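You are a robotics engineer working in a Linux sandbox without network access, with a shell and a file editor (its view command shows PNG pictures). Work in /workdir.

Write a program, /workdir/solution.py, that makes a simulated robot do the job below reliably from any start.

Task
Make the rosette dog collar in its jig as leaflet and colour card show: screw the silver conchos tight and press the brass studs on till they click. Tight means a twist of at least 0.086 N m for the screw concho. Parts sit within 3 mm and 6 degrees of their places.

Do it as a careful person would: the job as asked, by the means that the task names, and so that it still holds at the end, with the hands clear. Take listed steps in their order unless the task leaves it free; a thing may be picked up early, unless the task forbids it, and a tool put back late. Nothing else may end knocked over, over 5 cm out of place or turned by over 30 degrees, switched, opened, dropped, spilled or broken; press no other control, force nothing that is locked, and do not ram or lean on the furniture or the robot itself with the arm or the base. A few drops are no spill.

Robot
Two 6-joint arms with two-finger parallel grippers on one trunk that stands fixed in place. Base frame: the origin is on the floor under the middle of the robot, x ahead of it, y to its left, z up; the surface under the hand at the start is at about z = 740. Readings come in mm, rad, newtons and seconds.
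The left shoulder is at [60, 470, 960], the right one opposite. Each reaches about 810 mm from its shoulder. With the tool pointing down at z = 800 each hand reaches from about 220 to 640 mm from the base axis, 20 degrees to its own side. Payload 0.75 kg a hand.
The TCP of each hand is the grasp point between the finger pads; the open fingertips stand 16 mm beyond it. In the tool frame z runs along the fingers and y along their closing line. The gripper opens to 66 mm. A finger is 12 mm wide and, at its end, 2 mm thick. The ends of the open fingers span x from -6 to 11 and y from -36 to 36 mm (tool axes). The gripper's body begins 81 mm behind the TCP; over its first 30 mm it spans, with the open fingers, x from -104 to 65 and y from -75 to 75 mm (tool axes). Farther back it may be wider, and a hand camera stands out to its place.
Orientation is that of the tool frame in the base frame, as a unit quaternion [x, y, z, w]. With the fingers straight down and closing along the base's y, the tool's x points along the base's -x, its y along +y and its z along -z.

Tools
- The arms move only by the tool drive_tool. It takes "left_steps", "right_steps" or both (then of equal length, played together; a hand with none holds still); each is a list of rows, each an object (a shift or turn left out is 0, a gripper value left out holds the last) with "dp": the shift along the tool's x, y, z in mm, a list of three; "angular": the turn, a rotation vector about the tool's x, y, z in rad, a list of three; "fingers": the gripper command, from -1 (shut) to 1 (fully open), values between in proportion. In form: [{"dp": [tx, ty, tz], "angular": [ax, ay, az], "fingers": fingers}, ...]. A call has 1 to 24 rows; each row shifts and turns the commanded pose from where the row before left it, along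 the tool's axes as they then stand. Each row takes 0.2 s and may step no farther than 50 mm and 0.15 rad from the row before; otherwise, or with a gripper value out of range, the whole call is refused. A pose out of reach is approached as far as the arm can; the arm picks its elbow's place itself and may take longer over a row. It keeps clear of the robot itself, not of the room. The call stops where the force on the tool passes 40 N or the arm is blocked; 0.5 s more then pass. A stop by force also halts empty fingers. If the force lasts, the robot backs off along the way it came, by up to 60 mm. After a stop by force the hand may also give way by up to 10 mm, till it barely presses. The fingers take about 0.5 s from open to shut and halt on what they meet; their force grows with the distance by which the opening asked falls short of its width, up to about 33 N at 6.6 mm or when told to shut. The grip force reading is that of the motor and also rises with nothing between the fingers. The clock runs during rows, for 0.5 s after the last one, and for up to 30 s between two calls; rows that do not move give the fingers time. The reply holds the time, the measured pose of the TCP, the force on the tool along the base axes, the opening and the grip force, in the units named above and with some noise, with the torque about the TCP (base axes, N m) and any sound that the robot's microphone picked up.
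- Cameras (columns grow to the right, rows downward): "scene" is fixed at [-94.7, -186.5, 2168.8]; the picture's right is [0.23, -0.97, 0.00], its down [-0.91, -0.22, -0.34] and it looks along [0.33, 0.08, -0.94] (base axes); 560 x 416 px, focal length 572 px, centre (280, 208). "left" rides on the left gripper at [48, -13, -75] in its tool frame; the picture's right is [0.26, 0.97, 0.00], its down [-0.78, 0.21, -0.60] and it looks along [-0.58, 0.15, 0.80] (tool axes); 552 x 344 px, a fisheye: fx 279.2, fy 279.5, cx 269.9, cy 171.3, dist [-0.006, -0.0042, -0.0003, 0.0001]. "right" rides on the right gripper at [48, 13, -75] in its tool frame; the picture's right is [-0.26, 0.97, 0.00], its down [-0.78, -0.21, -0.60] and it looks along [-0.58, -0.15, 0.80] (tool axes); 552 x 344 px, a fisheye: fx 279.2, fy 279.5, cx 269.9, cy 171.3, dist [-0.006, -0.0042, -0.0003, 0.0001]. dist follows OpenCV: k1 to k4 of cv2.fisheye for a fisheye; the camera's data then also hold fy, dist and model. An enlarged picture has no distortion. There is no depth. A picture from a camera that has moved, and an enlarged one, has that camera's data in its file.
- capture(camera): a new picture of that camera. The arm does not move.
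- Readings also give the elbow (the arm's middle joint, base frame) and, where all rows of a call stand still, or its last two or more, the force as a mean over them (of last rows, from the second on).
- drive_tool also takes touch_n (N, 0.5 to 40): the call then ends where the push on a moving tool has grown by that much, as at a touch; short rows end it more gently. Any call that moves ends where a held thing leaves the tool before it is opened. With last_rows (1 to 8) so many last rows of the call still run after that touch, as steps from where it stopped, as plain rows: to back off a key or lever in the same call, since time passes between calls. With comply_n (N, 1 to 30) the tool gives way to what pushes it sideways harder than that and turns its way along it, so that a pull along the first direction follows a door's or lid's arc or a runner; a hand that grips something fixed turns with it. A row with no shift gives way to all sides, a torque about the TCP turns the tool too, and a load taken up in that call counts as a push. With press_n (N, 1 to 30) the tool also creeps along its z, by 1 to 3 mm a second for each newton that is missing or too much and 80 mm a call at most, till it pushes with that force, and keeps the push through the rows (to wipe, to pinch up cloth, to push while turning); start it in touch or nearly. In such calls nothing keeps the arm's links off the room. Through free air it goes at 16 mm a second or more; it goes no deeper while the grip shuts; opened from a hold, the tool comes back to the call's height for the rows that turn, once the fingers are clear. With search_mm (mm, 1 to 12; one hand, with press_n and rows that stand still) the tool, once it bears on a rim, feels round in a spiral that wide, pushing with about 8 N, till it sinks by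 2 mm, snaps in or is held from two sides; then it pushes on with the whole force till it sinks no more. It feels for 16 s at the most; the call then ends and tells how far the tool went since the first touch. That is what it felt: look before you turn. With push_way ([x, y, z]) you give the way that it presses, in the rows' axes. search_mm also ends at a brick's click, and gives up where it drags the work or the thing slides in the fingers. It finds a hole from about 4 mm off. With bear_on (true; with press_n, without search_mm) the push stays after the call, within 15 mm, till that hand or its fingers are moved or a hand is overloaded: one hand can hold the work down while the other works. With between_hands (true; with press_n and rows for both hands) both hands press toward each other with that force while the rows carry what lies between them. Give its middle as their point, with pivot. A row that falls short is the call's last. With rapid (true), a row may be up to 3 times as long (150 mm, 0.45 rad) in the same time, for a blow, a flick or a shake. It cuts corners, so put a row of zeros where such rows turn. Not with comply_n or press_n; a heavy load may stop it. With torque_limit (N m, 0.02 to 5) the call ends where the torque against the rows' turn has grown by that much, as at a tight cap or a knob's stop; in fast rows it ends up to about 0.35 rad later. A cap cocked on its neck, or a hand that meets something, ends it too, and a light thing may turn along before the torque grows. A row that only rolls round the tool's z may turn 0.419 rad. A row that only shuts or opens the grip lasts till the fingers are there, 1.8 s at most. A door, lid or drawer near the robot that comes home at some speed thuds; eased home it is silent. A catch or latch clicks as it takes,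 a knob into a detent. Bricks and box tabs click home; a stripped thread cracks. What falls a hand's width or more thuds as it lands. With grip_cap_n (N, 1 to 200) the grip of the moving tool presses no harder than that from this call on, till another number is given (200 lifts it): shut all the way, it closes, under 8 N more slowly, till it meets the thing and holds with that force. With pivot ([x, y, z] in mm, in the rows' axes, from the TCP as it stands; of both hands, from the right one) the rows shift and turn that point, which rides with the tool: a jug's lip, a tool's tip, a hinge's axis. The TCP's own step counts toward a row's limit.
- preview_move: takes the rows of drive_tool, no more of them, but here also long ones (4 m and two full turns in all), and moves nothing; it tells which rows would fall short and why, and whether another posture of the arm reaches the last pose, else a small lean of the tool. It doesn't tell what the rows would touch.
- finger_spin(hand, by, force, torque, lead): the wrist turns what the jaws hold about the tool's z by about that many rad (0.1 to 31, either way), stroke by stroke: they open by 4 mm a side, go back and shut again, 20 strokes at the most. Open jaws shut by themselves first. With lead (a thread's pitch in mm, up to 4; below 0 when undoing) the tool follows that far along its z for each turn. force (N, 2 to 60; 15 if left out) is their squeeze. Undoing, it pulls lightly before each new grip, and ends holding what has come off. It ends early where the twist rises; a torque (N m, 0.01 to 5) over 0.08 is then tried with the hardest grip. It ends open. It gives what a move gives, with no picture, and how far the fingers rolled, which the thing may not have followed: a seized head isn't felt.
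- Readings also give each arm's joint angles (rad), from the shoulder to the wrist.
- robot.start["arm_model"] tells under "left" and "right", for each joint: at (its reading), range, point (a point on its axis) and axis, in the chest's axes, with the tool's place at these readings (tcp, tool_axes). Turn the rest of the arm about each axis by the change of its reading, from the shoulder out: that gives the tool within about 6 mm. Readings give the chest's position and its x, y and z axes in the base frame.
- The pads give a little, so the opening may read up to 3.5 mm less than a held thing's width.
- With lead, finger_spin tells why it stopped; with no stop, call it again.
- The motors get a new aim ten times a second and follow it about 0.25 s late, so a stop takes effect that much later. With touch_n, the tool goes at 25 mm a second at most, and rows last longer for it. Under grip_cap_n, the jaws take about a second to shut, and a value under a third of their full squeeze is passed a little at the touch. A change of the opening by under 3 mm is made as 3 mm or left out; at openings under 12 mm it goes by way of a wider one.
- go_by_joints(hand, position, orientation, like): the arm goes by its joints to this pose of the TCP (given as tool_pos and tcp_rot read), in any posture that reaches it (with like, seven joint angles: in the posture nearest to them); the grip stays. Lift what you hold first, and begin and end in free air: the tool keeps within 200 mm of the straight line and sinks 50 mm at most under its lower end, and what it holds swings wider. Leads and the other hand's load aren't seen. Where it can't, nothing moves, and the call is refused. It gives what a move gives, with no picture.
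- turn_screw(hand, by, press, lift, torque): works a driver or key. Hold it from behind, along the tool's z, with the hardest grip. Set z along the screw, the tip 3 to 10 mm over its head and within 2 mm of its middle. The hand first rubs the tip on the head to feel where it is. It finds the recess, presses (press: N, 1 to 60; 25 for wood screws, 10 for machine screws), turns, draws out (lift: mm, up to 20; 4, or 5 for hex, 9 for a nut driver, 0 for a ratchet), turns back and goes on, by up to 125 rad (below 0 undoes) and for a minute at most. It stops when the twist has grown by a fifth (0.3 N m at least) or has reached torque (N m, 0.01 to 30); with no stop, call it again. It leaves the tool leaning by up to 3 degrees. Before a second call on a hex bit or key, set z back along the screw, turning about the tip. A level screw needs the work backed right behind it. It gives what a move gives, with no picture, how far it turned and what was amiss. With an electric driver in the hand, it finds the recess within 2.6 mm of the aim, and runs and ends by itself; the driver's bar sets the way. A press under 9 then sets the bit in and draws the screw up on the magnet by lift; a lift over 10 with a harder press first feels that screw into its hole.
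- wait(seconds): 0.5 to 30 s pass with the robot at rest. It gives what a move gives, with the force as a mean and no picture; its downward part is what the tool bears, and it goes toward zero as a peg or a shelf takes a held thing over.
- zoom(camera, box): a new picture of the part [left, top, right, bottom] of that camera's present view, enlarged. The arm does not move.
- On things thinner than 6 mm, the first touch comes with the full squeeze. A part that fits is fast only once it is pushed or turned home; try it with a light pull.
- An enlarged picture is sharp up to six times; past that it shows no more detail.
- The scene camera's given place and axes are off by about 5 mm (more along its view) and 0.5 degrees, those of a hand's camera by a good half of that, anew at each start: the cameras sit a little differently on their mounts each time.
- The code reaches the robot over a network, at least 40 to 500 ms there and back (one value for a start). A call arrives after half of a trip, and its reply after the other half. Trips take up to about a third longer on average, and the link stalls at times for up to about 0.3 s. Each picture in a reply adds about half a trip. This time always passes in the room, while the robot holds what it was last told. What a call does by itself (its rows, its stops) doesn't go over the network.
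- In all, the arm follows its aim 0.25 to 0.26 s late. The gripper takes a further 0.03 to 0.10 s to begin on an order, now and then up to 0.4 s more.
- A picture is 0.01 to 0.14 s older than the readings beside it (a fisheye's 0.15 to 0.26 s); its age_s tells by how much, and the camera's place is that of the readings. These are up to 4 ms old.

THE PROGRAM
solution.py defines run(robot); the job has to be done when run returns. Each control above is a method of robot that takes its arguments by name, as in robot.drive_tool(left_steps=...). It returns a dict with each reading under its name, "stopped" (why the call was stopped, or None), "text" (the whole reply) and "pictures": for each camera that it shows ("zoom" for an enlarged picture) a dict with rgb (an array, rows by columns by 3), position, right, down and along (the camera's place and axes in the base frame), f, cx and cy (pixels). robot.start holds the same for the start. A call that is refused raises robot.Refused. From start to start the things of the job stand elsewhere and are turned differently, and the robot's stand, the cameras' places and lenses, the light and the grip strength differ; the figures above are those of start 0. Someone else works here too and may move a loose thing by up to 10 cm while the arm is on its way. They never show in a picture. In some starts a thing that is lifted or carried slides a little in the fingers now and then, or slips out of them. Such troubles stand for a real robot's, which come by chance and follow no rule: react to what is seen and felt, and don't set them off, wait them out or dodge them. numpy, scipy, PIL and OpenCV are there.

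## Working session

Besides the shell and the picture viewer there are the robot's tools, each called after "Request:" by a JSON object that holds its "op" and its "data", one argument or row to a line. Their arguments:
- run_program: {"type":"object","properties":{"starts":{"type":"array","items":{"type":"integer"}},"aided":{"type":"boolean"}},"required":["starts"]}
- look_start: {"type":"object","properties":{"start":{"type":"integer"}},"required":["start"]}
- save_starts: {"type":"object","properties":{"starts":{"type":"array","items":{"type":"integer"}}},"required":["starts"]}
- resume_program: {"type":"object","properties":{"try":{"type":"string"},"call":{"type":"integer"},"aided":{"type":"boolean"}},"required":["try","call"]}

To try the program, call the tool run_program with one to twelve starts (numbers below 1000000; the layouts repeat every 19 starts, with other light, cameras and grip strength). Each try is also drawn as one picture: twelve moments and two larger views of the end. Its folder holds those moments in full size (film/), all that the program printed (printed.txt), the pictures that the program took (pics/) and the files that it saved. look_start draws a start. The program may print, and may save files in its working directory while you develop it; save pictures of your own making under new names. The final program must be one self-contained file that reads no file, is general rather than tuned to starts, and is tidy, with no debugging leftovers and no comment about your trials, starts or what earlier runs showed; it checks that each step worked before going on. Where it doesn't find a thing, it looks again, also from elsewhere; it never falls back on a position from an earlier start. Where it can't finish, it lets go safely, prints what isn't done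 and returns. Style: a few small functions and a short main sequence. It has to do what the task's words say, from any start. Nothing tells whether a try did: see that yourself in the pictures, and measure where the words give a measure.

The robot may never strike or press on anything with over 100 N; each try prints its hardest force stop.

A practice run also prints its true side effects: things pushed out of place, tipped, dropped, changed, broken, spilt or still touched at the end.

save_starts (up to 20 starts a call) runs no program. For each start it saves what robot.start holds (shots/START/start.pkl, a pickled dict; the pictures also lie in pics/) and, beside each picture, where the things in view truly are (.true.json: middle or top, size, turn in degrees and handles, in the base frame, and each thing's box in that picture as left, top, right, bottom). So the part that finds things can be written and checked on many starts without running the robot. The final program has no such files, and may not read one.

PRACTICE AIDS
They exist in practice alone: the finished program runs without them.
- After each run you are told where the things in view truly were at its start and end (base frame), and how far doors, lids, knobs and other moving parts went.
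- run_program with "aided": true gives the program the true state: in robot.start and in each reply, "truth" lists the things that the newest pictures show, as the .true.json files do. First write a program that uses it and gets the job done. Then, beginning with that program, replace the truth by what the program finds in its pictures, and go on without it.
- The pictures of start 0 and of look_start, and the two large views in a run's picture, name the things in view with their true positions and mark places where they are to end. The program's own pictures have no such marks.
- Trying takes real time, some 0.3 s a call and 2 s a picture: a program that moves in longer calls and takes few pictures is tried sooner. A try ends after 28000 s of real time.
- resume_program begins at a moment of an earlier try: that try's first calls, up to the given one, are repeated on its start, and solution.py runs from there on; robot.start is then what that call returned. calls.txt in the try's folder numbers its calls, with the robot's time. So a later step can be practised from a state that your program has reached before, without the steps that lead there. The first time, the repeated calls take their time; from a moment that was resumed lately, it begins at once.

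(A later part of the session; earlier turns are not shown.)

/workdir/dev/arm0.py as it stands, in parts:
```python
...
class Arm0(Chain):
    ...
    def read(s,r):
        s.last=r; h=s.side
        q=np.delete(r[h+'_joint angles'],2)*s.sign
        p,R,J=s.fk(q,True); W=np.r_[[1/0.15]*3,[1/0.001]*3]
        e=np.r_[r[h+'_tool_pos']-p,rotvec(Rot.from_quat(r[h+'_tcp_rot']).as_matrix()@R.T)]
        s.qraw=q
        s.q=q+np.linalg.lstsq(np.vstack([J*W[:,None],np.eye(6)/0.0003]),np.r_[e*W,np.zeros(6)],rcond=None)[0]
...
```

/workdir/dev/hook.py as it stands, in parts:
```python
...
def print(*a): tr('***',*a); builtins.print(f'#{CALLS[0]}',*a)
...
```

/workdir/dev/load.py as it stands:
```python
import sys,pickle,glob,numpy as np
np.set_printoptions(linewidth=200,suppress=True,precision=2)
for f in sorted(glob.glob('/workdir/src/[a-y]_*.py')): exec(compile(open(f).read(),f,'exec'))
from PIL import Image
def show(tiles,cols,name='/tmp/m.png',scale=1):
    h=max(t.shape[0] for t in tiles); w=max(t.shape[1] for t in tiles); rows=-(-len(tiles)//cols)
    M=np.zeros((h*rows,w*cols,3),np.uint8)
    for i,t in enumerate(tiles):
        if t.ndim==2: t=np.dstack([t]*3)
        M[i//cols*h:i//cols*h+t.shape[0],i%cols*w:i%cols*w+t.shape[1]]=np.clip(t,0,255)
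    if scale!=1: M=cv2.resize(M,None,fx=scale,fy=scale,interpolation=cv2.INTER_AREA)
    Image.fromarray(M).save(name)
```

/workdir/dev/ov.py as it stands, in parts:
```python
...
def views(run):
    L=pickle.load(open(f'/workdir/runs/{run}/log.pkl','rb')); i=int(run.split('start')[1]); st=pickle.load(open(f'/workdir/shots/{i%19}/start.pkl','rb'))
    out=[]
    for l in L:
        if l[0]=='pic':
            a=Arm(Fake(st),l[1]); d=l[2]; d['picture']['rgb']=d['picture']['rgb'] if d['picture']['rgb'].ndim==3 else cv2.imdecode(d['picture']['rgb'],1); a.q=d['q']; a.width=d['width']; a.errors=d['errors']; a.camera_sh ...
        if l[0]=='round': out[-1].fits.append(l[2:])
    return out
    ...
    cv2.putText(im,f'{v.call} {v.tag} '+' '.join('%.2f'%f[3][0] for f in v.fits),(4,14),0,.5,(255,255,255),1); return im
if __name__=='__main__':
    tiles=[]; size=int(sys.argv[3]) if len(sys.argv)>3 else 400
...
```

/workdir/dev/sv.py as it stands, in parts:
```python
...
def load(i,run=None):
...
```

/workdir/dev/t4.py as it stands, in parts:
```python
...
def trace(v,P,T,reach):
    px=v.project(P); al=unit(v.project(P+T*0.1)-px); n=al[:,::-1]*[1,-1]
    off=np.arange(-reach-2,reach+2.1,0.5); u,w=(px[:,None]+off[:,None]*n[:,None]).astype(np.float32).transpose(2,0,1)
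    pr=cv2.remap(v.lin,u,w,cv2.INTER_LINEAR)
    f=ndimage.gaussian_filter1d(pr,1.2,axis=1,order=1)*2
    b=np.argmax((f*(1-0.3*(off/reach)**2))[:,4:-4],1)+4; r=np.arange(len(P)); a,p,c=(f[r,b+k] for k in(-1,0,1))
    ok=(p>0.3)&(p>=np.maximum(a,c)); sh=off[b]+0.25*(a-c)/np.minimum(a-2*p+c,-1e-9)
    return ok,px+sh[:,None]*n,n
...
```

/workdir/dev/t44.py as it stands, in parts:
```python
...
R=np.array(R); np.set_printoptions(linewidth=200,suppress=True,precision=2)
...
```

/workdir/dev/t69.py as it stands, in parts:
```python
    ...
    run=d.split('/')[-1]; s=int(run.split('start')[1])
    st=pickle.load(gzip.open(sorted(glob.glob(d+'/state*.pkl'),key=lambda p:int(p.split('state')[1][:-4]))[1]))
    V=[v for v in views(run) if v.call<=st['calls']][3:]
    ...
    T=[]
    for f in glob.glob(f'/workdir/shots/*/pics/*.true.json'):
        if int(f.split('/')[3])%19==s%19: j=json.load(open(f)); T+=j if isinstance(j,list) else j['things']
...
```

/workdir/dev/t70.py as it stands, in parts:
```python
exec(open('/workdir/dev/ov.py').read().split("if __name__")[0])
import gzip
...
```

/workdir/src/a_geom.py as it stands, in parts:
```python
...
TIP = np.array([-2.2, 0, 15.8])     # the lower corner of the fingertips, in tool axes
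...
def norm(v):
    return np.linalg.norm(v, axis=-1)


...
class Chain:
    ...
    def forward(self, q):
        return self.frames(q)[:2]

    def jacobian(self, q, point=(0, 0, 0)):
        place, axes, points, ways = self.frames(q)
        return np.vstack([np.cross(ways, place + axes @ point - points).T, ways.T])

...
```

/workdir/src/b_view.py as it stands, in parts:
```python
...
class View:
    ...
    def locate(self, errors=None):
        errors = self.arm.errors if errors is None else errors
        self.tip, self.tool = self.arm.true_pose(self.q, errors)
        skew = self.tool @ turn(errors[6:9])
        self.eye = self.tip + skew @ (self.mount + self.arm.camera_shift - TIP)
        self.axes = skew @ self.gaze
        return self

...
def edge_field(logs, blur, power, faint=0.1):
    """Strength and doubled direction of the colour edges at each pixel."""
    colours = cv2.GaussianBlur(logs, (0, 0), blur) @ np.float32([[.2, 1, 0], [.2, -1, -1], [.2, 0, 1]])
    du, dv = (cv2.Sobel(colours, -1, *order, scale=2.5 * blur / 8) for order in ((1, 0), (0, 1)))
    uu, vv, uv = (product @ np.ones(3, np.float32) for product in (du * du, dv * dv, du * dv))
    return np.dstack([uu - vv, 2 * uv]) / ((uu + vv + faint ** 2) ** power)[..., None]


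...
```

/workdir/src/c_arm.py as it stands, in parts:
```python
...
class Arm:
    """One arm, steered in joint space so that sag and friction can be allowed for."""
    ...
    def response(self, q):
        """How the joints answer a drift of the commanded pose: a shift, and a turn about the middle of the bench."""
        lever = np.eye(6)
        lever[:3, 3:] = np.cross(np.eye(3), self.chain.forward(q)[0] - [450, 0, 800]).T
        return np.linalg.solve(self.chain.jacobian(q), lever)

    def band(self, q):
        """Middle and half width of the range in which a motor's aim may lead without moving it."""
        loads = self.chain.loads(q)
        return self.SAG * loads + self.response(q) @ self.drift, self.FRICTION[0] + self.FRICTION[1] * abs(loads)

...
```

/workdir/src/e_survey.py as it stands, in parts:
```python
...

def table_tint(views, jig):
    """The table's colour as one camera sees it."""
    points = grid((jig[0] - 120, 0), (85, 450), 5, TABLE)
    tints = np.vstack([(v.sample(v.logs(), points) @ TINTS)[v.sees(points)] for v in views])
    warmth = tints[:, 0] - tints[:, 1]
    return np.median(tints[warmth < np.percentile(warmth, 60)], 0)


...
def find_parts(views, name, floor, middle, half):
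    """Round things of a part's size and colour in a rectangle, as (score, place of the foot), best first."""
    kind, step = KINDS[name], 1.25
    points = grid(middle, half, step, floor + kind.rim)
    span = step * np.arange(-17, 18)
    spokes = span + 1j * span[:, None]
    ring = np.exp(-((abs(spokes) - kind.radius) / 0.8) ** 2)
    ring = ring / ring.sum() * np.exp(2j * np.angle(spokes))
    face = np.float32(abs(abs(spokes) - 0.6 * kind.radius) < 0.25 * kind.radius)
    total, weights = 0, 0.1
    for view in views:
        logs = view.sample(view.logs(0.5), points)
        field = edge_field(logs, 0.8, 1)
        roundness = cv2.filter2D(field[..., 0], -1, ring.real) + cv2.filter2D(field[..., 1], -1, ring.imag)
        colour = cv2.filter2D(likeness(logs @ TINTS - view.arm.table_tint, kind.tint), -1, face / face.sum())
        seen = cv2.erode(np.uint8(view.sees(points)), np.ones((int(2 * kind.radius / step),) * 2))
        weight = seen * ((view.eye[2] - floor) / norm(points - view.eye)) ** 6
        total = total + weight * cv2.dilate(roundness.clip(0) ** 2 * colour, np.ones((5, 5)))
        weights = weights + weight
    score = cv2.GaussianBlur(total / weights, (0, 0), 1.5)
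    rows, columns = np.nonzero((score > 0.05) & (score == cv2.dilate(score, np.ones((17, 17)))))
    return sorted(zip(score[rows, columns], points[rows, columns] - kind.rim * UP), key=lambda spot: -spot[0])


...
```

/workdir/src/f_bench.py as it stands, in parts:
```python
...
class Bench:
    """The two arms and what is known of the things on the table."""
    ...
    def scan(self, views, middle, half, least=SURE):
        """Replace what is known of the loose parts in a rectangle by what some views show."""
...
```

```bash
cd /workdir; cat > dev/t73.py <<'E'
exec(open('/workdir/dev/load.py').read())
class Fake:
    def __init__(s,start): s.start=start
np.set_printoptions(linewidth=200,suppress=True,precision=1,formatter={'float':lambda x:'%5.1f'%x})
for spec in sys.argv[1:]:
    run,a,b=spec.split(','); print(run); st=pickle.load(open(f'/workdir/shots/{int(run.split("start")[1])%19}/start.pkl','rb')); last=None
    for l in pickle.load(open(f'runs/{run}/log.pkl','rb')):
        if l[0]=='play' and int(a)<=l[2]['call']<=int(b):
            d=l[2]; A=Arm(Fake(st),l[1]); A.drift=d['bias']; m,h=A.band(d['q'])
            k=[0,1,2,3,4]
            print(d['call'],'z %.1f'%d['tip'][2],'dq',1000*(d['q']-(last if last is not None else d['q']))[k],'lead',1000*(d['aim']-d['q'])[k],'mid',1000*m[1:3],'half',1000*h[1:3],'fz',d['force'][2]); last=d['q']
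    print('q',d['q']*10,'Jz',A.chain.jacobian(d['q'],TIP)[2],'Jx',A.chain.jacobian(d['q'],TIP)[0])
E
python3 dev/t73.py 060_start123,1562,1584 057_start100,1398,1418
```

```text
060_start123
1562 z 741.8 dq [  0.0   0.0   0.0   0.0   0.0] lead [ -2.0  14.4   0.6   1.3 -15.7] mid [ -4.2   0.3] half [ 19.1   5.7] fz 5.3
1563 z 795.0 dq [  0.3 -121.1  10.8 -50.3  78.4] lead [  0.4 -32.7  16.4   2.3 -20.4] mid [ -5.7   3.6] half [ 18.9   5.9] fz -8.0
1564 z 796.5 dq [121.7 294.0 -605.8 -224.4 -536.8] lead [  0.8   8.6  -6.8  -4.5 -19.6] mid [-16.4   6.6] half [ 22.4   6.5] fz 4.5
1565 z 789.3 dq [ -4.0  19.8 -14.5   7.4  -0.7] lead [ -1.1   3.8   5.2   4.3 -28.8] mid [-15.8   5.0] half [ 22.5   6.5] fz 5.0
1566 z 771.7 dq [  4.5  30.9   0.6  17.9 -31.0] lead [ -0.3   5.4  13.1  15.1 -20.5] mid [-15.5   4.6] half [ 22.5   6.5] fz 4.5
1568 z 768.0 dq [ -1.0   6.4   1.7  15.3  -5.5] lead [  0.3   4.8   3.4   7.9 -17.3] mid [-15.3   4.3] half [ 22.5   6.5] fz 4.6
1569 z 767.9 dq [ -0.3  -2.1   5.0   8.8   0.1] lead [  0.3   6.4  -0.5   0.4 -17.8] mid [-15.7   5.4] half [ 22.5   6.5] fz 7.2
1570 z 770.2 dq [  0.9  -6.9   4.8  -7.9   0.2] lead [ -0.9  13.2  -5.2   8.4 -18.3] mid [-15.8   5.6] half [ 22.5   6.5] fz 3.9
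1571 z 768.4 dq [ -5.5   4.3   0.2  15.1  -4.0] lead [  4.1  10.3  -6.9  -5.7 -14.2] mid [-14.4   4.1] half [ 22.5   6.5] fz 5.3
1572 z 766.7 dq [  1.1   7.1  -7.0  -0.9  -5.2] lead [  3.4   9.2  -2.4  -1.4 -17.7] mid [-13.9   2.9] half [ 22.5   6.5] fz 4.8
1573 z 763.4 dq [  0.5   5.0  -0.6   4.5   4.9] lead [  2.9   7.8   3.7   1.0 -18.6] mid [-13.8   2.7] half [ 22.5   6.5] fz 4.7
1574 z 763.3 dq [  0.9   1.0   0.3   3.4  -6.8] lead [  1.9  13.8   1.2   3.3 -21.6] mid [-13.7   2.6] half [ 22.5   6.5] fz 7.6
1575 z 763.1 dq [ -0.7   3.6  -7.8  -4.4   6.7] lead [ -0.1  13.8   4.5   2.8 -20.9] mid [-13.9   2.7] half [ 22.5   6.5] fz 8.3
1576 z 762.6 dq [ -0.7   1.6  -0.4   4.6  -1.3] lead [  0.6  15.9  19.6   1.5 -24.0] mid [-13.8   2.6] half [ 22.5   6.5] fz 9.9
1577 z 762.4 dq [ -1.0   0.1   0.3   5.5   3.3] lead [  0.1  25.7  18.7  -9.7 -10.2] mid [-13.8   2.6] half [ 22.5   6.5] fz 10.9
1578 z 762.3 dq [ -0.9   0.1   0.8   6.9   1.4] lead [  0.0  37.1  24.7 -14.3  -3.0] mid [-13.8   2.6] half [ 22.5   6.5] fz 13.0
1579 z 762.1 dq [ -1.0  -0.2   0.4   1.3   3.9] lead [  0.1  48.9  31.8 -11.9  -0.2] mid [-13.8   2.6] half [ 22.5   6.5] fz 17.0
1580 z 761.9 dq [ -1.6   0.5  -0.1   5.9   3.7] lead [  0.7  59.6  38.8 -19.9   5.2] mid [-13.8   2.6] half [ 22.5   6.5] fz 21.1
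1581 z 769.3 dq [ -0.1  -2.2 -19.4 -11.0  14.1] lead [ -0.8 -11.6  22.1  14.1 -32.2] mid [-14.4   3.4] half [ 22.6   6.5] fz 2.2
1582 z 773.0 dq [ -0.2  -0.4 -11.8  -8.5   9.1] lead [ -0.6 -14.1  15.2  11.5 -27.5] mid [-14.8   3.9] half [ 22.6   6.5] fz 0.7
1583 z 773.5 dq [ -0.2   0.3  -1.4   3.7   0.5] lead [ -0.5 -14.4  16.6   7.8 -28.0] mid [-14.8   4.0] half [ 22.6   6.5] fz 0.7
1584 z 792.9 dq [  0.6 -33.0  -6.2 -41.6  37.1] lead [ -1.0 -50.1  24.5   4.5 -23.4] mid [-16.0   6.1] half [ 22.6   6.5] fz -7.5
q [  6.2  10.1   9.6   5.8   5.7  21.7] Jz [  0.0 -690.3 -404.3  58.0 -93.4  -0.2] Jx [-454.1 -137.9 -226.1 -37.7 -193.5  -2.0]
057_start100
1398 z 794.5 dq [  0.0   0.0   0.0   0.0   0.0] lead [  3.3 -31.9  -5.2  11.0  15.1] mid [-10.0  -6.1] half [ 20.0   5.9] fz -7.3
1399 z 798.0 dq [-117.8 119.5 -249.8 -23.0 -1034.4] lead [ -3.6  12.3 -20.0  16.9   1.6] mid [-14.6  -6.8] half [ 22.5   6.5] fz 4.1
1400 z 790.2 dq [ -1.3  18.4 -10.6   0.1  -5.5] lead [ -2.5   9.2 -11.3   6.8  -4.3] mid [-13.9  -8.1] half [ 22.6   6.5] fz 5.2
1401 z 772.4 dq [ -0.3  35.6  -9.8 -16.0 -20.5] lead [ -2.2   6.3  -5.6  -2.4  -8.2] mid [-14.1  -7.3] half [ 22.6   6.5] fz 5.8
1403 z 769.5 dq [ -0.4  -0.4  13.1 -13.3 -14.9] lead [ -1.0  15.3 -21.1   8.5   7.8] mid [-14.1  -7.2] half [ 22.6   6.5] fz 3.5
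1404 z 767.6 dq [ -2.1  13.7 -21.0   2.2   7.7] lead [  1.1   2.9  -1.9   5.9   0.8] mid [-12.9  -9.0] half [ 22.7   6.5] fz 4.3
1405 z 766.7 dq [  1.0  -9.4  21.1  -3.6  -9.3] lead [  0.3  11.0 -20.4   8.3   9.0] mid [-14.2  -6.3] half [ 22.6   6.5] fz 4.4
1406 z 768.7 dq [  3.0  -2.1  -2.0  -6.6   6.1] lead [ -2.6  13.7 -19.9  14.8   3.7] mid [-13.5  -7.9] half [ 22.6   6.5] fz 4.1
1407 z 765.3 dq [ -1.0   8.8  -6.4   0.2  -0.9] lead [ -1.8   9.9 -15.8  10.3  -4.0] mid [-12.6  -9.2] half [ 22.6   6.5] fz 4.9
1408 z 762.8 dq [ -0.3   6.9  -5.5   2.2  -1.7] lead [ -1.5  10.0 -12.1   1.0  -6.7] mid [-12.7  -9.2] half [ 22.7   6.5] fz 5.8
1409 z 762.7 dq [ -0.5   2.6  -0.4 -13.8  -8.8] lead [  1.8  12.6  -0.2  11.1  -0.9] mid [-12.7  -9.1] half [ 22.7   6.5] fz 6.4
1410 z 762.7 dq [  0.7  -0.4   1.2  -5.4   0.1] lead [  1.0  16.6   0.5  21.3   6.7] mid [-12.7  -9.2] half [ 22.7   6.5] fz 7.2
1411 z 762.5 dq [  0.2   0.3   0.7  -2.4  -1.2] lead [  0.9  19.8   1.9  24.6   9.9] mid [-12.7  -9.1] half [ 22.7   6.5] fz 7.9
1412 z 762.5 dq [  0.4  -1.0   4.4 -10.6  -4.8] lead [  1.5  28.3   3.1  27.0  20.0] mid [-12.7  -9.1] half [ 22.7   6.5] fz 10.0
1413 z 762.3 dq [  0.6  -0.9   2.6  -6.9   0.1] lead [  1.4  39.8  11.6  26.3  21.2] mid [-12.7  -9.1] half [ 22.6   6.5] fz 11.3
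1414 z 762.1 dq [  0.3  -1.2   1.4   1.6   3.9] lead [  1.7  51.6  19.5  20.9  23.3] mid [-12.7  -9.1] half [ 22.6   6.5] fz 17.7
1415 z 762.1 dq [  0.8  -0.0  -1.1   0.7   5.4] lead [  1.2  62.0  28.7  24.8  27.8] mid [-12.7  -9.2] half [ 22.6   6.5] fz 18.9
1416 z 766.1 dq [ -2.4   0.9 -15.5  22.7   4.7] lead [  4.4 -13.5   6.4 -12.4  -1.8] mid [-12.7  -9.3] half [ 22.7   6.5] fz 2.5
1417 z 771.0 dq [  0.1  -0.6 -15.9  19.0   9.6] lead [  1.8 -12.1   6.6  -9.1  -6.7] mid [-12.7  -9.5] half [ 22.7   6.5] fz 1.5
1418 z 772.1 dq [ -0.5   0.5  -3.2  -1.5  -0.2] lead [  2.3 -12.6   9.8  -7.6  -6.4] mid [-12.7  -9.5] half [ 22.7   6.5] fz 2.2
q [ -6.4  10.6   9.4  -5.4   4.9 -23.1] Jz [ -0.0 -699.6 -408.9 -47.3 -105.1   0.1] Jx [462.0 -150.3 -226.4  36.5 -187.4   1.9]
```

```bash
cd /workdir; cat > dev/t74.py <<'E'
# commanded lead at the end of a press against the joints' run when the load is taken off
exec(open('/workdir/dev/load.py').read())
import re
class Fake:
    def __init__(s,start): s.start=start
rows=[]
for d in sorted(sum([glob.glob('runs/%s_*'%r) for r in sys.argv[1:]],[])):
    st=pickle.load(open(f'/workdir/shots/{int(d.split("start")[1])%19}/start.pkl','rb'))
    P={l[2]['call']:l[2]|dict(side=l[1]) for l in pickle.load(open(d+'/log.pkl','rb')) if l[0]=='play'}
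    B={int(m[1]):int(m[2]) for m in re.finditer(r'#(\d+) bear (\d+)',open(d+'/trace.txt').read())}
    for c,f in B.items():
        if c+1 in B or c+1 not in P: continue
        a,b=P[c],P[c+1]; A=Arm(Fake(st),a['side']); A.drift=a['bias']
        real=a['aim']-A.response(a['q'])@A.drift
        lead=A.chain.forward(real)[0]-A.chain.forward(a['q'])[0]
        rows.append((norm(lead),f,b['tip'][2]-a['tip'][2],1000*(b['q']-a['q'])[2],a['q'][2],a['squeeze']>10,d[5:],c))
rows.sort(); R=np.array([r[:6] for r in rows],float); print(len(R))
for lo,hi in((0,20),(20,25),(25,30),(30,35),(35,40),(40,45),(45,50),(50,55),(55,60),(60,70),(70,99)):
    s=R[(R[:,0]>=lo)&(R[:,0]<hi)]
    if len(s): print(lo,hi,len(s),'rise %.1f+-%.1f elbow %.1f+-%.1f q2 %.2f'%(s[:,2].mean(),s[:,2].std(),s[:,3].mean(),s[:,3].std(),s[:,4].mean()))
for r in sorted(rows,key=lambda r:-r[2])[:16]: print('lead %.0f F %d rise %.1f elbow %.0f q2 %.2f'%r[:5],*r[5:])
E
python3 dev/t74.py 053 054 055 057 059 060
```

```text
441
0 20 170 rise 0.5+-0.5 elbow -0.6+-2.2 q2 1.35
20 25 96 rise 0.7+-0.8 elbow -1.0+-3.3 q2 1.26
25 30 91 rise 0.5+-0.7 elbow -1.1+-2.8 q2 1.24
30 35 37 rise 0.6+-0.9 elbow -2.1+-3.9 q2 1.20
35 40 18 rise 0.9+-1.3 elbow -1.3+-5.4 q2 1.08
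40 45 13 rise 0.7+-1.0 elbow -2.3+-3.7 q2 1.16
45 50 6 rise 2.7+-2.1 elbow -8.1+-9.4 q2 1.16
50 55 10 rise -0.2+-4.0 elbow -1.1+-6.5 q2 1.03
lead 50 F 18 rise 7.4 elbow -19 q2 1.00 True 060_start123 1580
lead 35 F 14 rise 4.1 elbow -20 q2 1.07 True 059_start108 375
lead 23 F 12 rise 4.1 elbow -12 q2 1.27 False 054_start94 236
lead 51 F 18 rise 4.0 elbow -16 q2 0.97 True 057_start100 1415
lead 12 F 6 rise 3.8 elbow -11 q2 1.07 False 054_start64 253
lead 36 F 14 rise 3.6 elbow -6 q2 1.01 False 055_start88 419
lead 27 F 14 rise 3.5 elbow -12 q2 1.26 True 059_start94 480
lead 23 F 14 rise 3.2 elbow -7 q2 1.29 True 059_start94 362
lead 38 F 15 rise 3.0 elbow -2 q2 1.03 False 054_start88 636
lead 26 F 14 rise 2.9 elbow -10 q2 1.27 False 055_start92 216
lead 24 F 10 rise 2.9 elbow -7 q2 1.02 True 057_start107 1574
lead 23 F 10 rise 2.7 elbow -13 q2 1.06 True 059_start108 329
lead 45 F 18 rise 2.6 elbow -7 q2 1.10 False 054_start90 351
lead 36 F 15 rise 2.4 elbow -5 q2 1.10 False 054_start90 397
lead 32 F 21 rise 2.4 elbow -8 q2 1.45 False 054_start94 139
lead 21 F 10 rise 2.4 elbow -5 q2 1.15 True 057_start105 1307
```

```bash
cd /workdir; cat >> dev/t74.py <<'E'
print('--- long leads')
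for r in rows:
    if r[0]>44: print('lead %.1f F %d rise %.1f elbow %.0f q2 %.2f'%r[:5],*r[5:])
print('--- gripped presses')
import collections; C=collections.Counter()
for d in sorted(sum([glob.glob('runs/%s_*'%r) for r in ('053','057','060')],[])):
    L=open(d+'/trace.txt').read().split('\n')
    for i,l in enumerate(L):
        if 'thread end' in l and ' bear ' in ' '.join(L[i+1:i+3]) or ('thread end' in l and 'snap' in ' '.join(L[i-3:i])):
            seq=[]
            for x in L[i+1:i+8]:
                if ' bear ' in x or 'snap' in x: seq.append(x)
                else: break
            snap=any('snap' in x for x in seq); b=[x for x in seq if 'bear' in x]
            f=int(b[-1].split()[2]) if b else 0; C[f,snap]+=1
            if not snap and b:
                p=lambda x:np.array(x[x.index('[')+1:x.index(']')].split(),float)
                nx=[x for x in L[i+1:i+14] if 'sight stud' in x][1:2]
                print(d[5:],l.split()[0],l[l.index('['):],f,(p(b[-1])-p(b[0])).round(1),'x %.0f'%p(b[0])[0],nx[0][-6:] if nx else '')
print(sorted(C.items()))
E
python3 dev/t74.py 053 054 055 057 059 060 | sed -n '/--- long/,$p'
```

```text
--- long leads
lead 44.0 F 18 rise 1.3 elbow -5 q2 1.08 True 057_start100 1538
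lead 44.4 F 24 rise 0.0 elbow 1 q2 1.25 False 054_start94 316
lead 44.7 F 18 rise 2.6 elbow -7 q2 1.10 False 054_start90 351
lead 44.8 F 18 rise 1.3 elbow -9 q2 1.06 False 054_start95 268
lead 45.4 F 22 rise 1.4 elbow -5 q2 1.26 False 059_start108 500
lead 48.8 F 22 rise 2.2 elbow -1 q2 1.26 False 055_start92 266
lead 49.7 F 18 rise 7.4 elbow -19 q2 1.00 True 060_start123 1580
lead 49.9 F 22 rise 2.2 elbow 1 q2 1.25 False 055_start95 293
lead 49.9 F 24 rise 1.8 elbow -1 q2 1.27 False 054_start90 511
lead 49.9 F 18 rise 1.2 elbow -23 q2 0.90 True 057_start107 1495
lead 50.5 F 18 rise -1.2 elbow -2 q2 0.94 True 053_start88 1504
lead 50.6 F 24 rise 1.7 elbow -0 q2 1.26 False 054_start97 131
lead 50.9 F 18 rise -0.8 elbow -5 q2 0.94 True 060_start116 1472
lead 50.9 F 18 rise -0.3 elbow -2 q2 0.96 True 053_start97 1422
lead 51.1 F 18 rise 1.8 elbow 2 q2 1.00 True 057_start105 1377
lead 51.4 F 18 rise 1.4 elbow -1 q2 0.95 True 057_start100 1487
lead 51.4 F 18 rise 4.0 elbow -16 q2 0.97 True 057_start100 1415
lead 51.8 F 18 rise -11.4 elbow 12 q2 0.92 False 057_start100 1438
lead 52.0 F 24 rise 1.4 elbow -0 q2 1.27 False 054_start97 229
lead 53.1 F 21 rise 1.5 elbow 2 q2 1.09 False 054_start90 299
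--- gripped presses
053_start88 #1409 [ 1.16 -0.58 -1.54] 18 [-0.7  0.7 -0.1] x 588 c 0.92
053_start88 #1500 [ 0.21 -1.14 -3.38] 18 [-1.   1.5  0.7] x 590 c 0.90
053_start90 #1224 [ 1.36 -0.3  -2.78] 10 [-0.8  0.5 -1.7] x 539 c 0.93
053_start90 #1295 [ 1.13 -0.35 -2.96] 14 [-1.4  1.7 -2.2] x 538 c 0.94
053_start90 #1341 [ 0.69 -0.4  -2.61] 10 [-0.2  1.1 -0.9] x 537 c 0.93
053_start90 #1395 [ 0.87  1.11 -3.44] 10 [-0.6 -0.7 -1.6] x 537 c 0.93
053_start90 #1518 [ 0.78  1.14 -2.81] 14 [-1.5 -1.4 -3.4] x 538 c 0.93
053_start92 #1149 [ 0.24 -0.04 -2.51] 14 [-0.4  0.4 -3.2] x 489 c 0.91
053_start92 #1288 [ 0.49  0.52 -3.33] 10 [-0.9 -1.3 -1.4] x 487 c 0.91
053_start92 #1338 [ 0.73  0.67 -3.14] 14 [-1.1 -0.5 -3.2] x 486 c 0.91
053_start94 #1230 [ 1.18 -0.39 -2.94] 14 [-0.9  1.1 -1.8] x 477 c 0.92
053_start94 #1313 [ 0.9  -0.51 -2.82] 14 [-0.5  0.5 -1.3] x 477 c 0.92
053_start94 #1378 [ 0.74 -1.19 -3.44] 14 [-1.2  1.6 -3. ] x 476 c 0.92
053_start94 #1446 [ 1.46  0.23 -2.85] 14 [-0.7 -1.4 -3.2] x 480 c 0.92
053_start94 #1514 [ 0.4   1.02 -1.83] 10 [-0.4 -0.5 -1.5] x 480 c 0.90
053_start94 #1585 [ 1.02  0.87 -2.1 ] 14 [-0.3 -0.9 -2.8] x 480 c 0.91
053_start97 #1233 [ 1.05 -0.35 -3.5 ] 14 [-0.9  1.1 -1.7] x 589 c 0.92
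053_start97 #1284 [ 1.44 -0.49 -3.21] 14 [-1.8  1.2 -2.9] x 590 c 0.92
053_start97 #1368 [ 1.22 -0.49 -2.64] 10 [-1.   0.7 -1.7] x 590 c 0.92
053_start97 #1418 [ 0.89 -0.12 -4.23] 18 [-0.4 -0.7 -0. ] x 589 c 0.92
053_start97 #1466 [ 1.37  0.96 -2.67] 14 [-1.3 -1.9 -2.4] x 589 c 0.93
053_start97 #1520 [ 0.84  0.75 -2.98] 14 [-1.2 -0.9 -1.6] x 590 c 0.94
057_start100 #1411 [ 0.86 -0.73 -2.75] 18 [-1.5  0.9 -0.4] x 583 c 0.57
057_start101 #1153 [ 0.58 -1.11 -2.58] 14 [-0.6  0.8 -4. ] x 481 c 0.92
057_start101 #1205 [ 1.05 -0.73 -2.27] 14 [-1.4  2.2 -3.7] x 481 c 0.93
057_start101 #1264 [ 1.14  0.45 -1.71] 14 [-0.6 -1.6 -2.6] x 482 c 0.92
057_start105 #1373 [ 0.7  -0.61 -3.15] 18 [-1.   0.8 -0.9] x 582 c 0.92
057_start107 #1491 [ 1.48 -1.2  -2.59] 18 [-1.6  1.3  0.1] x 591 c 0.64
060_start123 #1408 [ 1.4  -0.72 -3.23] 14 [-1.7 -0.1 -1.8] x 577 c 0.92
060_start123 #1464 [ 1.37 -1.09 -3.47] 14 [-0.9  0.8 -1.5] x 578 c 0.92
060_start123 #1518 [ 0.81 -1.04 -3.69] 10 [-1.1  1.4 -2.5] x 577 c 0.92
060_start123 #1576 [ 1.15  0.54 -3.01] 18 [-0.8 -0.8 -0.5] x 579 c 0.24
060_start123 #1622 [ 1.    0.13 -1.71] 14 [-0.4 -0.9 -0.6] x 578 c 0.92
[((0, False), 1), ((6, True), 13), ((10, False), 7), ((10, True), 80), ((14, False), 19), ((14, True), 78), ((18, False), 7), ((18, True), 5)]
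```

```bash
cd /workdir; cat runs/04[5-9]_*/printed.txt runs/05[237]_*/printed.txt runs/060_*/printed.txt | grep -v "cpu\|is done" | sed 's/^#[0-9]* //; s/^[^:]*: //; s/[0-9]\+/N/g' | cut -c1-70 | sort | uniq -c | sort -rn | head -40; grep -l "slipped\|leaves\|left the" runs/04[5-9]_*/printed.txt runs/05[237]_*/printed.txt runs/060_*/printed.txt | xargs grep "slipped\|leaves\|left the" | cut -c1-150; grep -n "bear(" src/*.py; cat src/g_strap.py
```

```text
     18 the stud on post N does not click
     12 the leather does not show at post N
     11 the stud part has moved
     11 the part does not find its post
     11 the concho part is not where it was
      9 no loose concho part is to be seen
      9 no hand reaches a stud part
      6 stopped in row N (right hand): the held thing left the tool; the comma
      6 no hand can turn a concho on post N
      5 stopped in row N (left hand): the held thing left the tool; the comman
      5 no loose purple part is to be seen
      4 what lies there is no concho part
      4 the stud part is not where it was
      4 the concho part has moved
      4 a pose was out of reach
      3 the concho on post N does not get tight
      3 stud on post N, check of the collar in its jig
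      2 the stud part does not show on post N
      2 the orange part is not where it was
      2 the orange part has moved
      2 the concho part does not show on post N
      2 stopped in row N (right hand): the force on the tool passed its limit 
      2 concho on post N, stud on post N, stud on post N, stud on post N, stud
      2 concho on post N, concho on post N, concho on post N, stud on post N, 
      1 white seen [N.N  N.N N.N] [N.N  N.N N.N] N.N [('large', [N.N, N.N, N.N
      1 white after [N.N  N.N N.N] N.N [('large', [N.N, N.N, N.N], -N.N, N), (
      1 the white part is not where it was
      1 the strap is not to be seen
      1 the purple rosette does not lie flat
      1 the purple part is not where it was
      1 the orange part is out of reach
      1 the concho does not take the thread of post N
      1 stopped in row N (left hand): the force on the tool passed its limit a
      1 purple seen [N.N -N.N N.N] [N.N -N.N N.N] N.N [('large', [N.N, -N.N, N
      1 purple after [N.N -N.   N.N ] N.N [('large', [N.N, -N.N, N.N], N.N, N)
      1 orange seen [N.N -N.N N.N] [N.N -N.N N.N] N.N [('large', [N.N, -N.N, N
      1 orange after [N.N -N.N N.N] N.N [('large', [N.N, -N.N, N.N], N.N, N), 
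      1 no loose orange part is to be seen
      1 large red rosette, large purple rosette, small yellow rosette, small w
      1 large purple rosette, small yellow rosette, small white rosette, small
runs/046_start45/printed.txt:#197 large purple rosette: stopped in row 3 (right hand): the held thing left the tool; the commanded pose is now the mea
runs/046_start45/printed.txt:#971 concho on post 7: stopped in row 13 (right hand): the held thing left the tool; the commanded pose is now the measur
runs/049_start56/printed.txt:#490 concho on post 3: stopped in row 12 (left hand): the held thing left the tool; the commanded pose is now the measure
runs/049_start57/printed.txt:#1063 concho on post 7: stopped in row 13 (right hand): the held thing left the tool; the commanded pose is now the measu
runs/049_start58/printed.txt:#451 concho on post 3: stopped in row 19 (left hand): the held thing left the tool; the commanded pose is now the measure
runs/049_start61/printed.txt:#76 face strap: stopped in row 1 (left hand): the held thing left the tool; the commanded pose is now the measured one
runs/049_start61/printed.txt:#498 concho on post 3: stopped in row 15 (left hand): the held thing left the tool; the commanded pose is now the measure
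runs/049_start61/printed.txt:#908 concho on post 7: stopped in row 13 (right hand): the held thing left the tool; the commanded pose is now the measur
runs/053_start88/printed.txt:#661 concho on post 5: stopped in row 5 (right hand): the held thing left the tool; the commanded pose is now the measure
runs/057_start100/printed.txt:#1439 stud on post 4: stopped in row 3 (left hand): the held thing left the tool; the commanded pose is now the measured
runs/060_start114/printed.txt:#82 face strap: stopped in row 4 (right hand): the held thing left the tool; the commanded pose is now the measured one
src/c_arm.py:145:    def bear(self, force):
src/f_bench.py:80:                    arm.bear(0)
src/h_carry.py:97:        self.arm.bear(0)
src/i_fit.py:157:            arm.bear(force)
src/i_fit.py:159:    arm.bear(0)

# ---------------------------------------------------------------- the strap
def long_outline(edges, ends, rings):
    """Straight edges along y, each (x, z), and rings on the middle line, each (y, z, radius)."""
    ys = np.arange(*ends, 2.5)
    parts = [(np.c_[0 * ys + x, ys, 0 * ys + z], np.outer(ys * 0 + 1, [0, 1, 0])) for x, z in edges]
    parts += [(circle(r, 20)[0] + [0, y, z], circle(r, 20)[1]) for y, z, r in rings]
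    return tuple(map(np.vstack, zip(*parts)))


STRAP = long_outline([(-12, 0), (12, 0)], (-166, 167), [(y, 0, 3.1) for y in POSTS])


def find_long(view, outline, middle, axes, reach):
    """Middle and axes of the strap or the jig, starting from a guess, and how clearly it shows."""
    points, along = middle + outline[0] @ axes.T, outline[1] @ axes.T
    shown = view.sees(points, 1.0)
    if shown.sum() < 30:
        return middle, axes, 0
    points, along = points[shown], along[shown]
    pivot = middle + axes[:, 1] * ((points.mean(0) - middle) @ axes[:, 1])
    ways = np.array([axes[:, 0], axes[:, 1], unit(view.eye - pivot)])
    swing = 1 / (1.5 * norm(points.std(0)))

    def moved(x, points=points):
        x = np.pad(x, (0, 5 - len(x)))
        twist = turn(swing * (x[2] * UP + x[4] * axes[:, 0]))
        return pivot + x[[0, 1, 3]] @ ways + (points - pivot) @ twist.T

    x, _ = match(view, moved, along, (0, 0, 0), (reach, reach, min(reach, 3)), nodes=13)
    x, clarity = match(view, moved, along, np.r_[x, 0, 0], (0.5, 0.5, 0.5, 3, 3), nodes=7)
    return moved(x, middle), (moved(x, middle + axes.T) - moved(x, middle)).T, clarity


def sight_collar(bench, view):
    """Middle and axes of the collar's top as this view has them."""
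    edges = [(s * JIG_HALF, TABLE if s * (view.eye[0] - bench.jig[0]) > JIG_HALF else RAIL) for s in (-1, 1)]
    edges = np.array(edges + [(-16.5, RAIL), (16.5, RAIL)]) - [0, COLLAR]
    outline = long_outline(edges, (-220, 180), [(y, z - COLLAR - 1.5, 2.1) for y, z in zip(POSTS, POST_TOPS)] * 2)
    middle, axes, _ = find_long(view, outline, np.r_[bench.jig, COLLAR], np.eye(3), 8)
    middle, axes, clarity = find_long(view, outline, middle, rz(rotvec(axes)[2]), 3)
    require(clarity > 0.5, 'the collar does not show in the jig')
    return middle, axes


def locate_strap(bench):
    """Middle and axes of the strap's top, on its rest or on the table; it is looked for unless just seen."""
    views, bench.views = bench.views, []
    more = bench.roam()
    while True:
        holes, middle, way = max((find_strap(views, z) for z in (PINS, TABLE + 4)), key=lambda found: found[0])
        if holes >= 5:
            bench.recent = middle
            return middle, rz(np.arctan2(-way[0], way[1]))
        views = [next(more, None)]
        require(views[0], 'the strap is not to be seen')


def strap_grip(bench, middle, axes):
    """The best way to take the strap that also serves over the jig: arm, place along it, tool axes in its frame."""
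    heights, grips = bench.heights(), []
    for arm, out in zip(bench.arms, (1, -1)):
        heading = np.arctan2(*(-out * axes[1::-1, 1]))
        for along, lean in itertools.product(out * np.array([-42.5, -21, 0, 21, 42.5, 64, 85, 125]), LEANS):
            there = postures(arm, middle + along * axes[:, 1] - 6 * UP, heights, 38, [lean], [heading])
            here = postures(arm, np.r_[bench.jig + [0, along], COLLAR + 1], heights, 32, [lean], [-out * np.pi / 2])
            if there and here:
                grips.append((there[0].cost + here[0].cost + (along / 90) ** 2, arm, along, here[0].axes))
    require(grips, 'no hand can bring the strap to the jig')
    return min(grips, key=lambda grip: grip[0])[1:]


def take_strap(bench, arm, middle, axes, along, tool):
    """Come down on the strap, looking on the way, and grip it by its edges; gives its pose in the tool's frame."""
    def pose(gap):
        tip = middle + along * axes[:, 1] - 6.5 * UP
        return np.r_[tip[:2], max(tip[2], bench.floor(tip) + 0.5) + gap], rz(rotvec(axes)[2]) @ tool

    approach(arm, *pose(45), bench.heights(), 38)
    for reach, gap in ((11, 14), (3, 3)):
        middle, axes, clarity = find_long(arm.look(), STRAP, middle, axes, reach)
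        require(clarity > 0.6, 'the strap is not where it was')
        arm.glide(*pose(gap))
    arm.settle(*pose(3), 1.0)
    arm.lower(*pose(0))
    require(20 < arm.grip(0) < 26, 'the strap is not in the fingers')
    tip, tool = arm.true_pose()
    return tool.T @ (middle - tip), tool.T @ axes


def strap_in_hand(arm, offset, skew):
    """The strap's middle and axes in the tool's frame, measured anew."""
    view = arm.look()
    middle, axes, clarity = find_long(view, STRAP, view.tip + view.tool @ offset, view.tool @ skew, 4)
    require(clarity > 0.55 and arm.width > 20, 'the strap has slipped')
    return view.tool.T @ (middle - view.tip), view.tool.T @ axes


def thread_strap(arm, offset, skew, seat, lie):
    """Carry the held strap over the collar and lower it onto the posts."""
    pose = lambda gap: (seat + (4 + gap) * lie[:, 2] - lie @ skew.T @ offset, lie @ skew.T)
    arm.glide(np.r_[arm.true_pose()[0][:2], COLLAR + 28])
    for gap in (28, 23):
        offset, skew = strap_in_hand(arm, offset, skew)
        arm.glide(*pose(gap))
    offset, skew = strap_in_hand(arm, offset, skew)
    arm.settle(*pose(POST_TOPS.max() - COLLAR + 2.5))
    for top in (POST_TOPS.max(), POST_TOPS.min()):
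        thread(arm, *pose(top - COLLAR), 5.6, 2.7, 2.2)


def lay_strap(bench):
    """Measure the posts with the empty hand, then fetch the strap and lay it on them."""
    middle, axes = locate_strap(bench)
    arm, along, tool = strap_grip(bench, middle, axes)
    bench.use(arm)
    approach(arm, np.r_[bench.jig + [0, along], COLLAR + 24], tool, bench.heights(), 38)
    seat, lie = sight_collar(bench, arm.look())
    offset, skew = take_strap(bench, arm, middle, axes, along, tool)
    tip, tool = arm.true_pose()
    try:
        thread_strap(arm, offset, skew, seat, lie)
    except Trouble:
        if arm.grip(0) > 15:
            arm.glide(np.r_[arm.true_pose()[0][:2], COLLAR + 32])
            arm.glide(np.r_[tip[:2], COLLAR + 32], tool)
            arm.glide(tip + 2 * UP, tool)
        raise
    finally:
        arm.grip(32)
    arm.glide(arm.true_pose()[0] + 24 * UP)
    middle, axes, clarity = find_long(arm.look(), STRAP, seat + 4 * UP, lie, 3)
    ends = middle - seat - 4 * UP + np.outer([-150, 150], axes[:, 1] - lie[:, 1])
    require(clarity > 0.5 and norm(ends * [1, 1, 0.45]).max() < 3, 'the strap does not lie flat on its posts')
```

```bash
cd /workdir; cat > dev/t75.py <<'E'
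# scores of true and false candidates in the survey for several values of faint
exec(open('/workdir/dev/ov.py').read().split("if __name__")[0])
import gzip,json
S=open('/workdir/src/e_survey.py').read()
for d in sys.argv[1:]:
    run=d.split('/')[-1]; s=int(run.split('start')[1])
    st=pickle.load(gzip.open(sorted(glob.glob(d+'/state*.pkl'),key=lambda p:int(p.split('state')[1][:-4]))[1]))
    V=[v for v in views(run) if v.call<=st['calls']][3:]
    V=[v for v in V if v.call>0][-18:]
    for v in V:
        a=[a for a in st['arms'] if a['side']==v.arm.side][0]; v.arm.errors,v.arm.camera_shift,v.arm.table_tint=a['errors'],a['camera_shift'],a['table_tint']; v.locate()
    T=[]
    for f in glob.glob(f'/workdir/shots/*/pics/*.true.json'):
        if int(f.split('/')[3])%19==s%19: j=json.load(open(f)); T+=j if isinstance(j,list) else j['things']
    key=lambda n:n if n in('concho','stud') else 'rosette'
    true=lambda p:any(key(p.name) in t['name'] and 'board' not in t['name'] and norm(np.array(t['centre'][:2])-p.place[:2])<16 for t in T)
    out=[]
    for faint in (0.1,0.04):
        exec(S.replace('edge_field(logs, 0.8, 1)','edge_field(logs, 0.8, 1, %f)'%faint))
        b=Bench.__new__(Bench); vars(b).update(st['bench']); b.parts=[]
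        b.scan(V,(b.jig[0]-40,0),(210,580),0.1)
        out+=['||',*['%s%.2f'%(p.name[:2],p.score) for p in b.parts if true(p)][-2:],'n%d'%sum(map(true,b.parts)),'F',*['%s%.2f'%(p.name[:2],p.score) for p in b.parts if not true(p)][:4],'n%d'%sum(not true(p) for p in b.parts)]
    print(run[-3:],*out,flush=True)
E
(python3 dev/t75.py runs/057_* > /tmp/a.txt & python3 dev/t75.py runs/060_* > /tmp/b.txt; wait); cat /tmp/a.txt /tmp/b.txt
```

```text
Still running in the background as job /tmp/bash_jobs.1000/b0bbee50f5cc (pid 13869).
```

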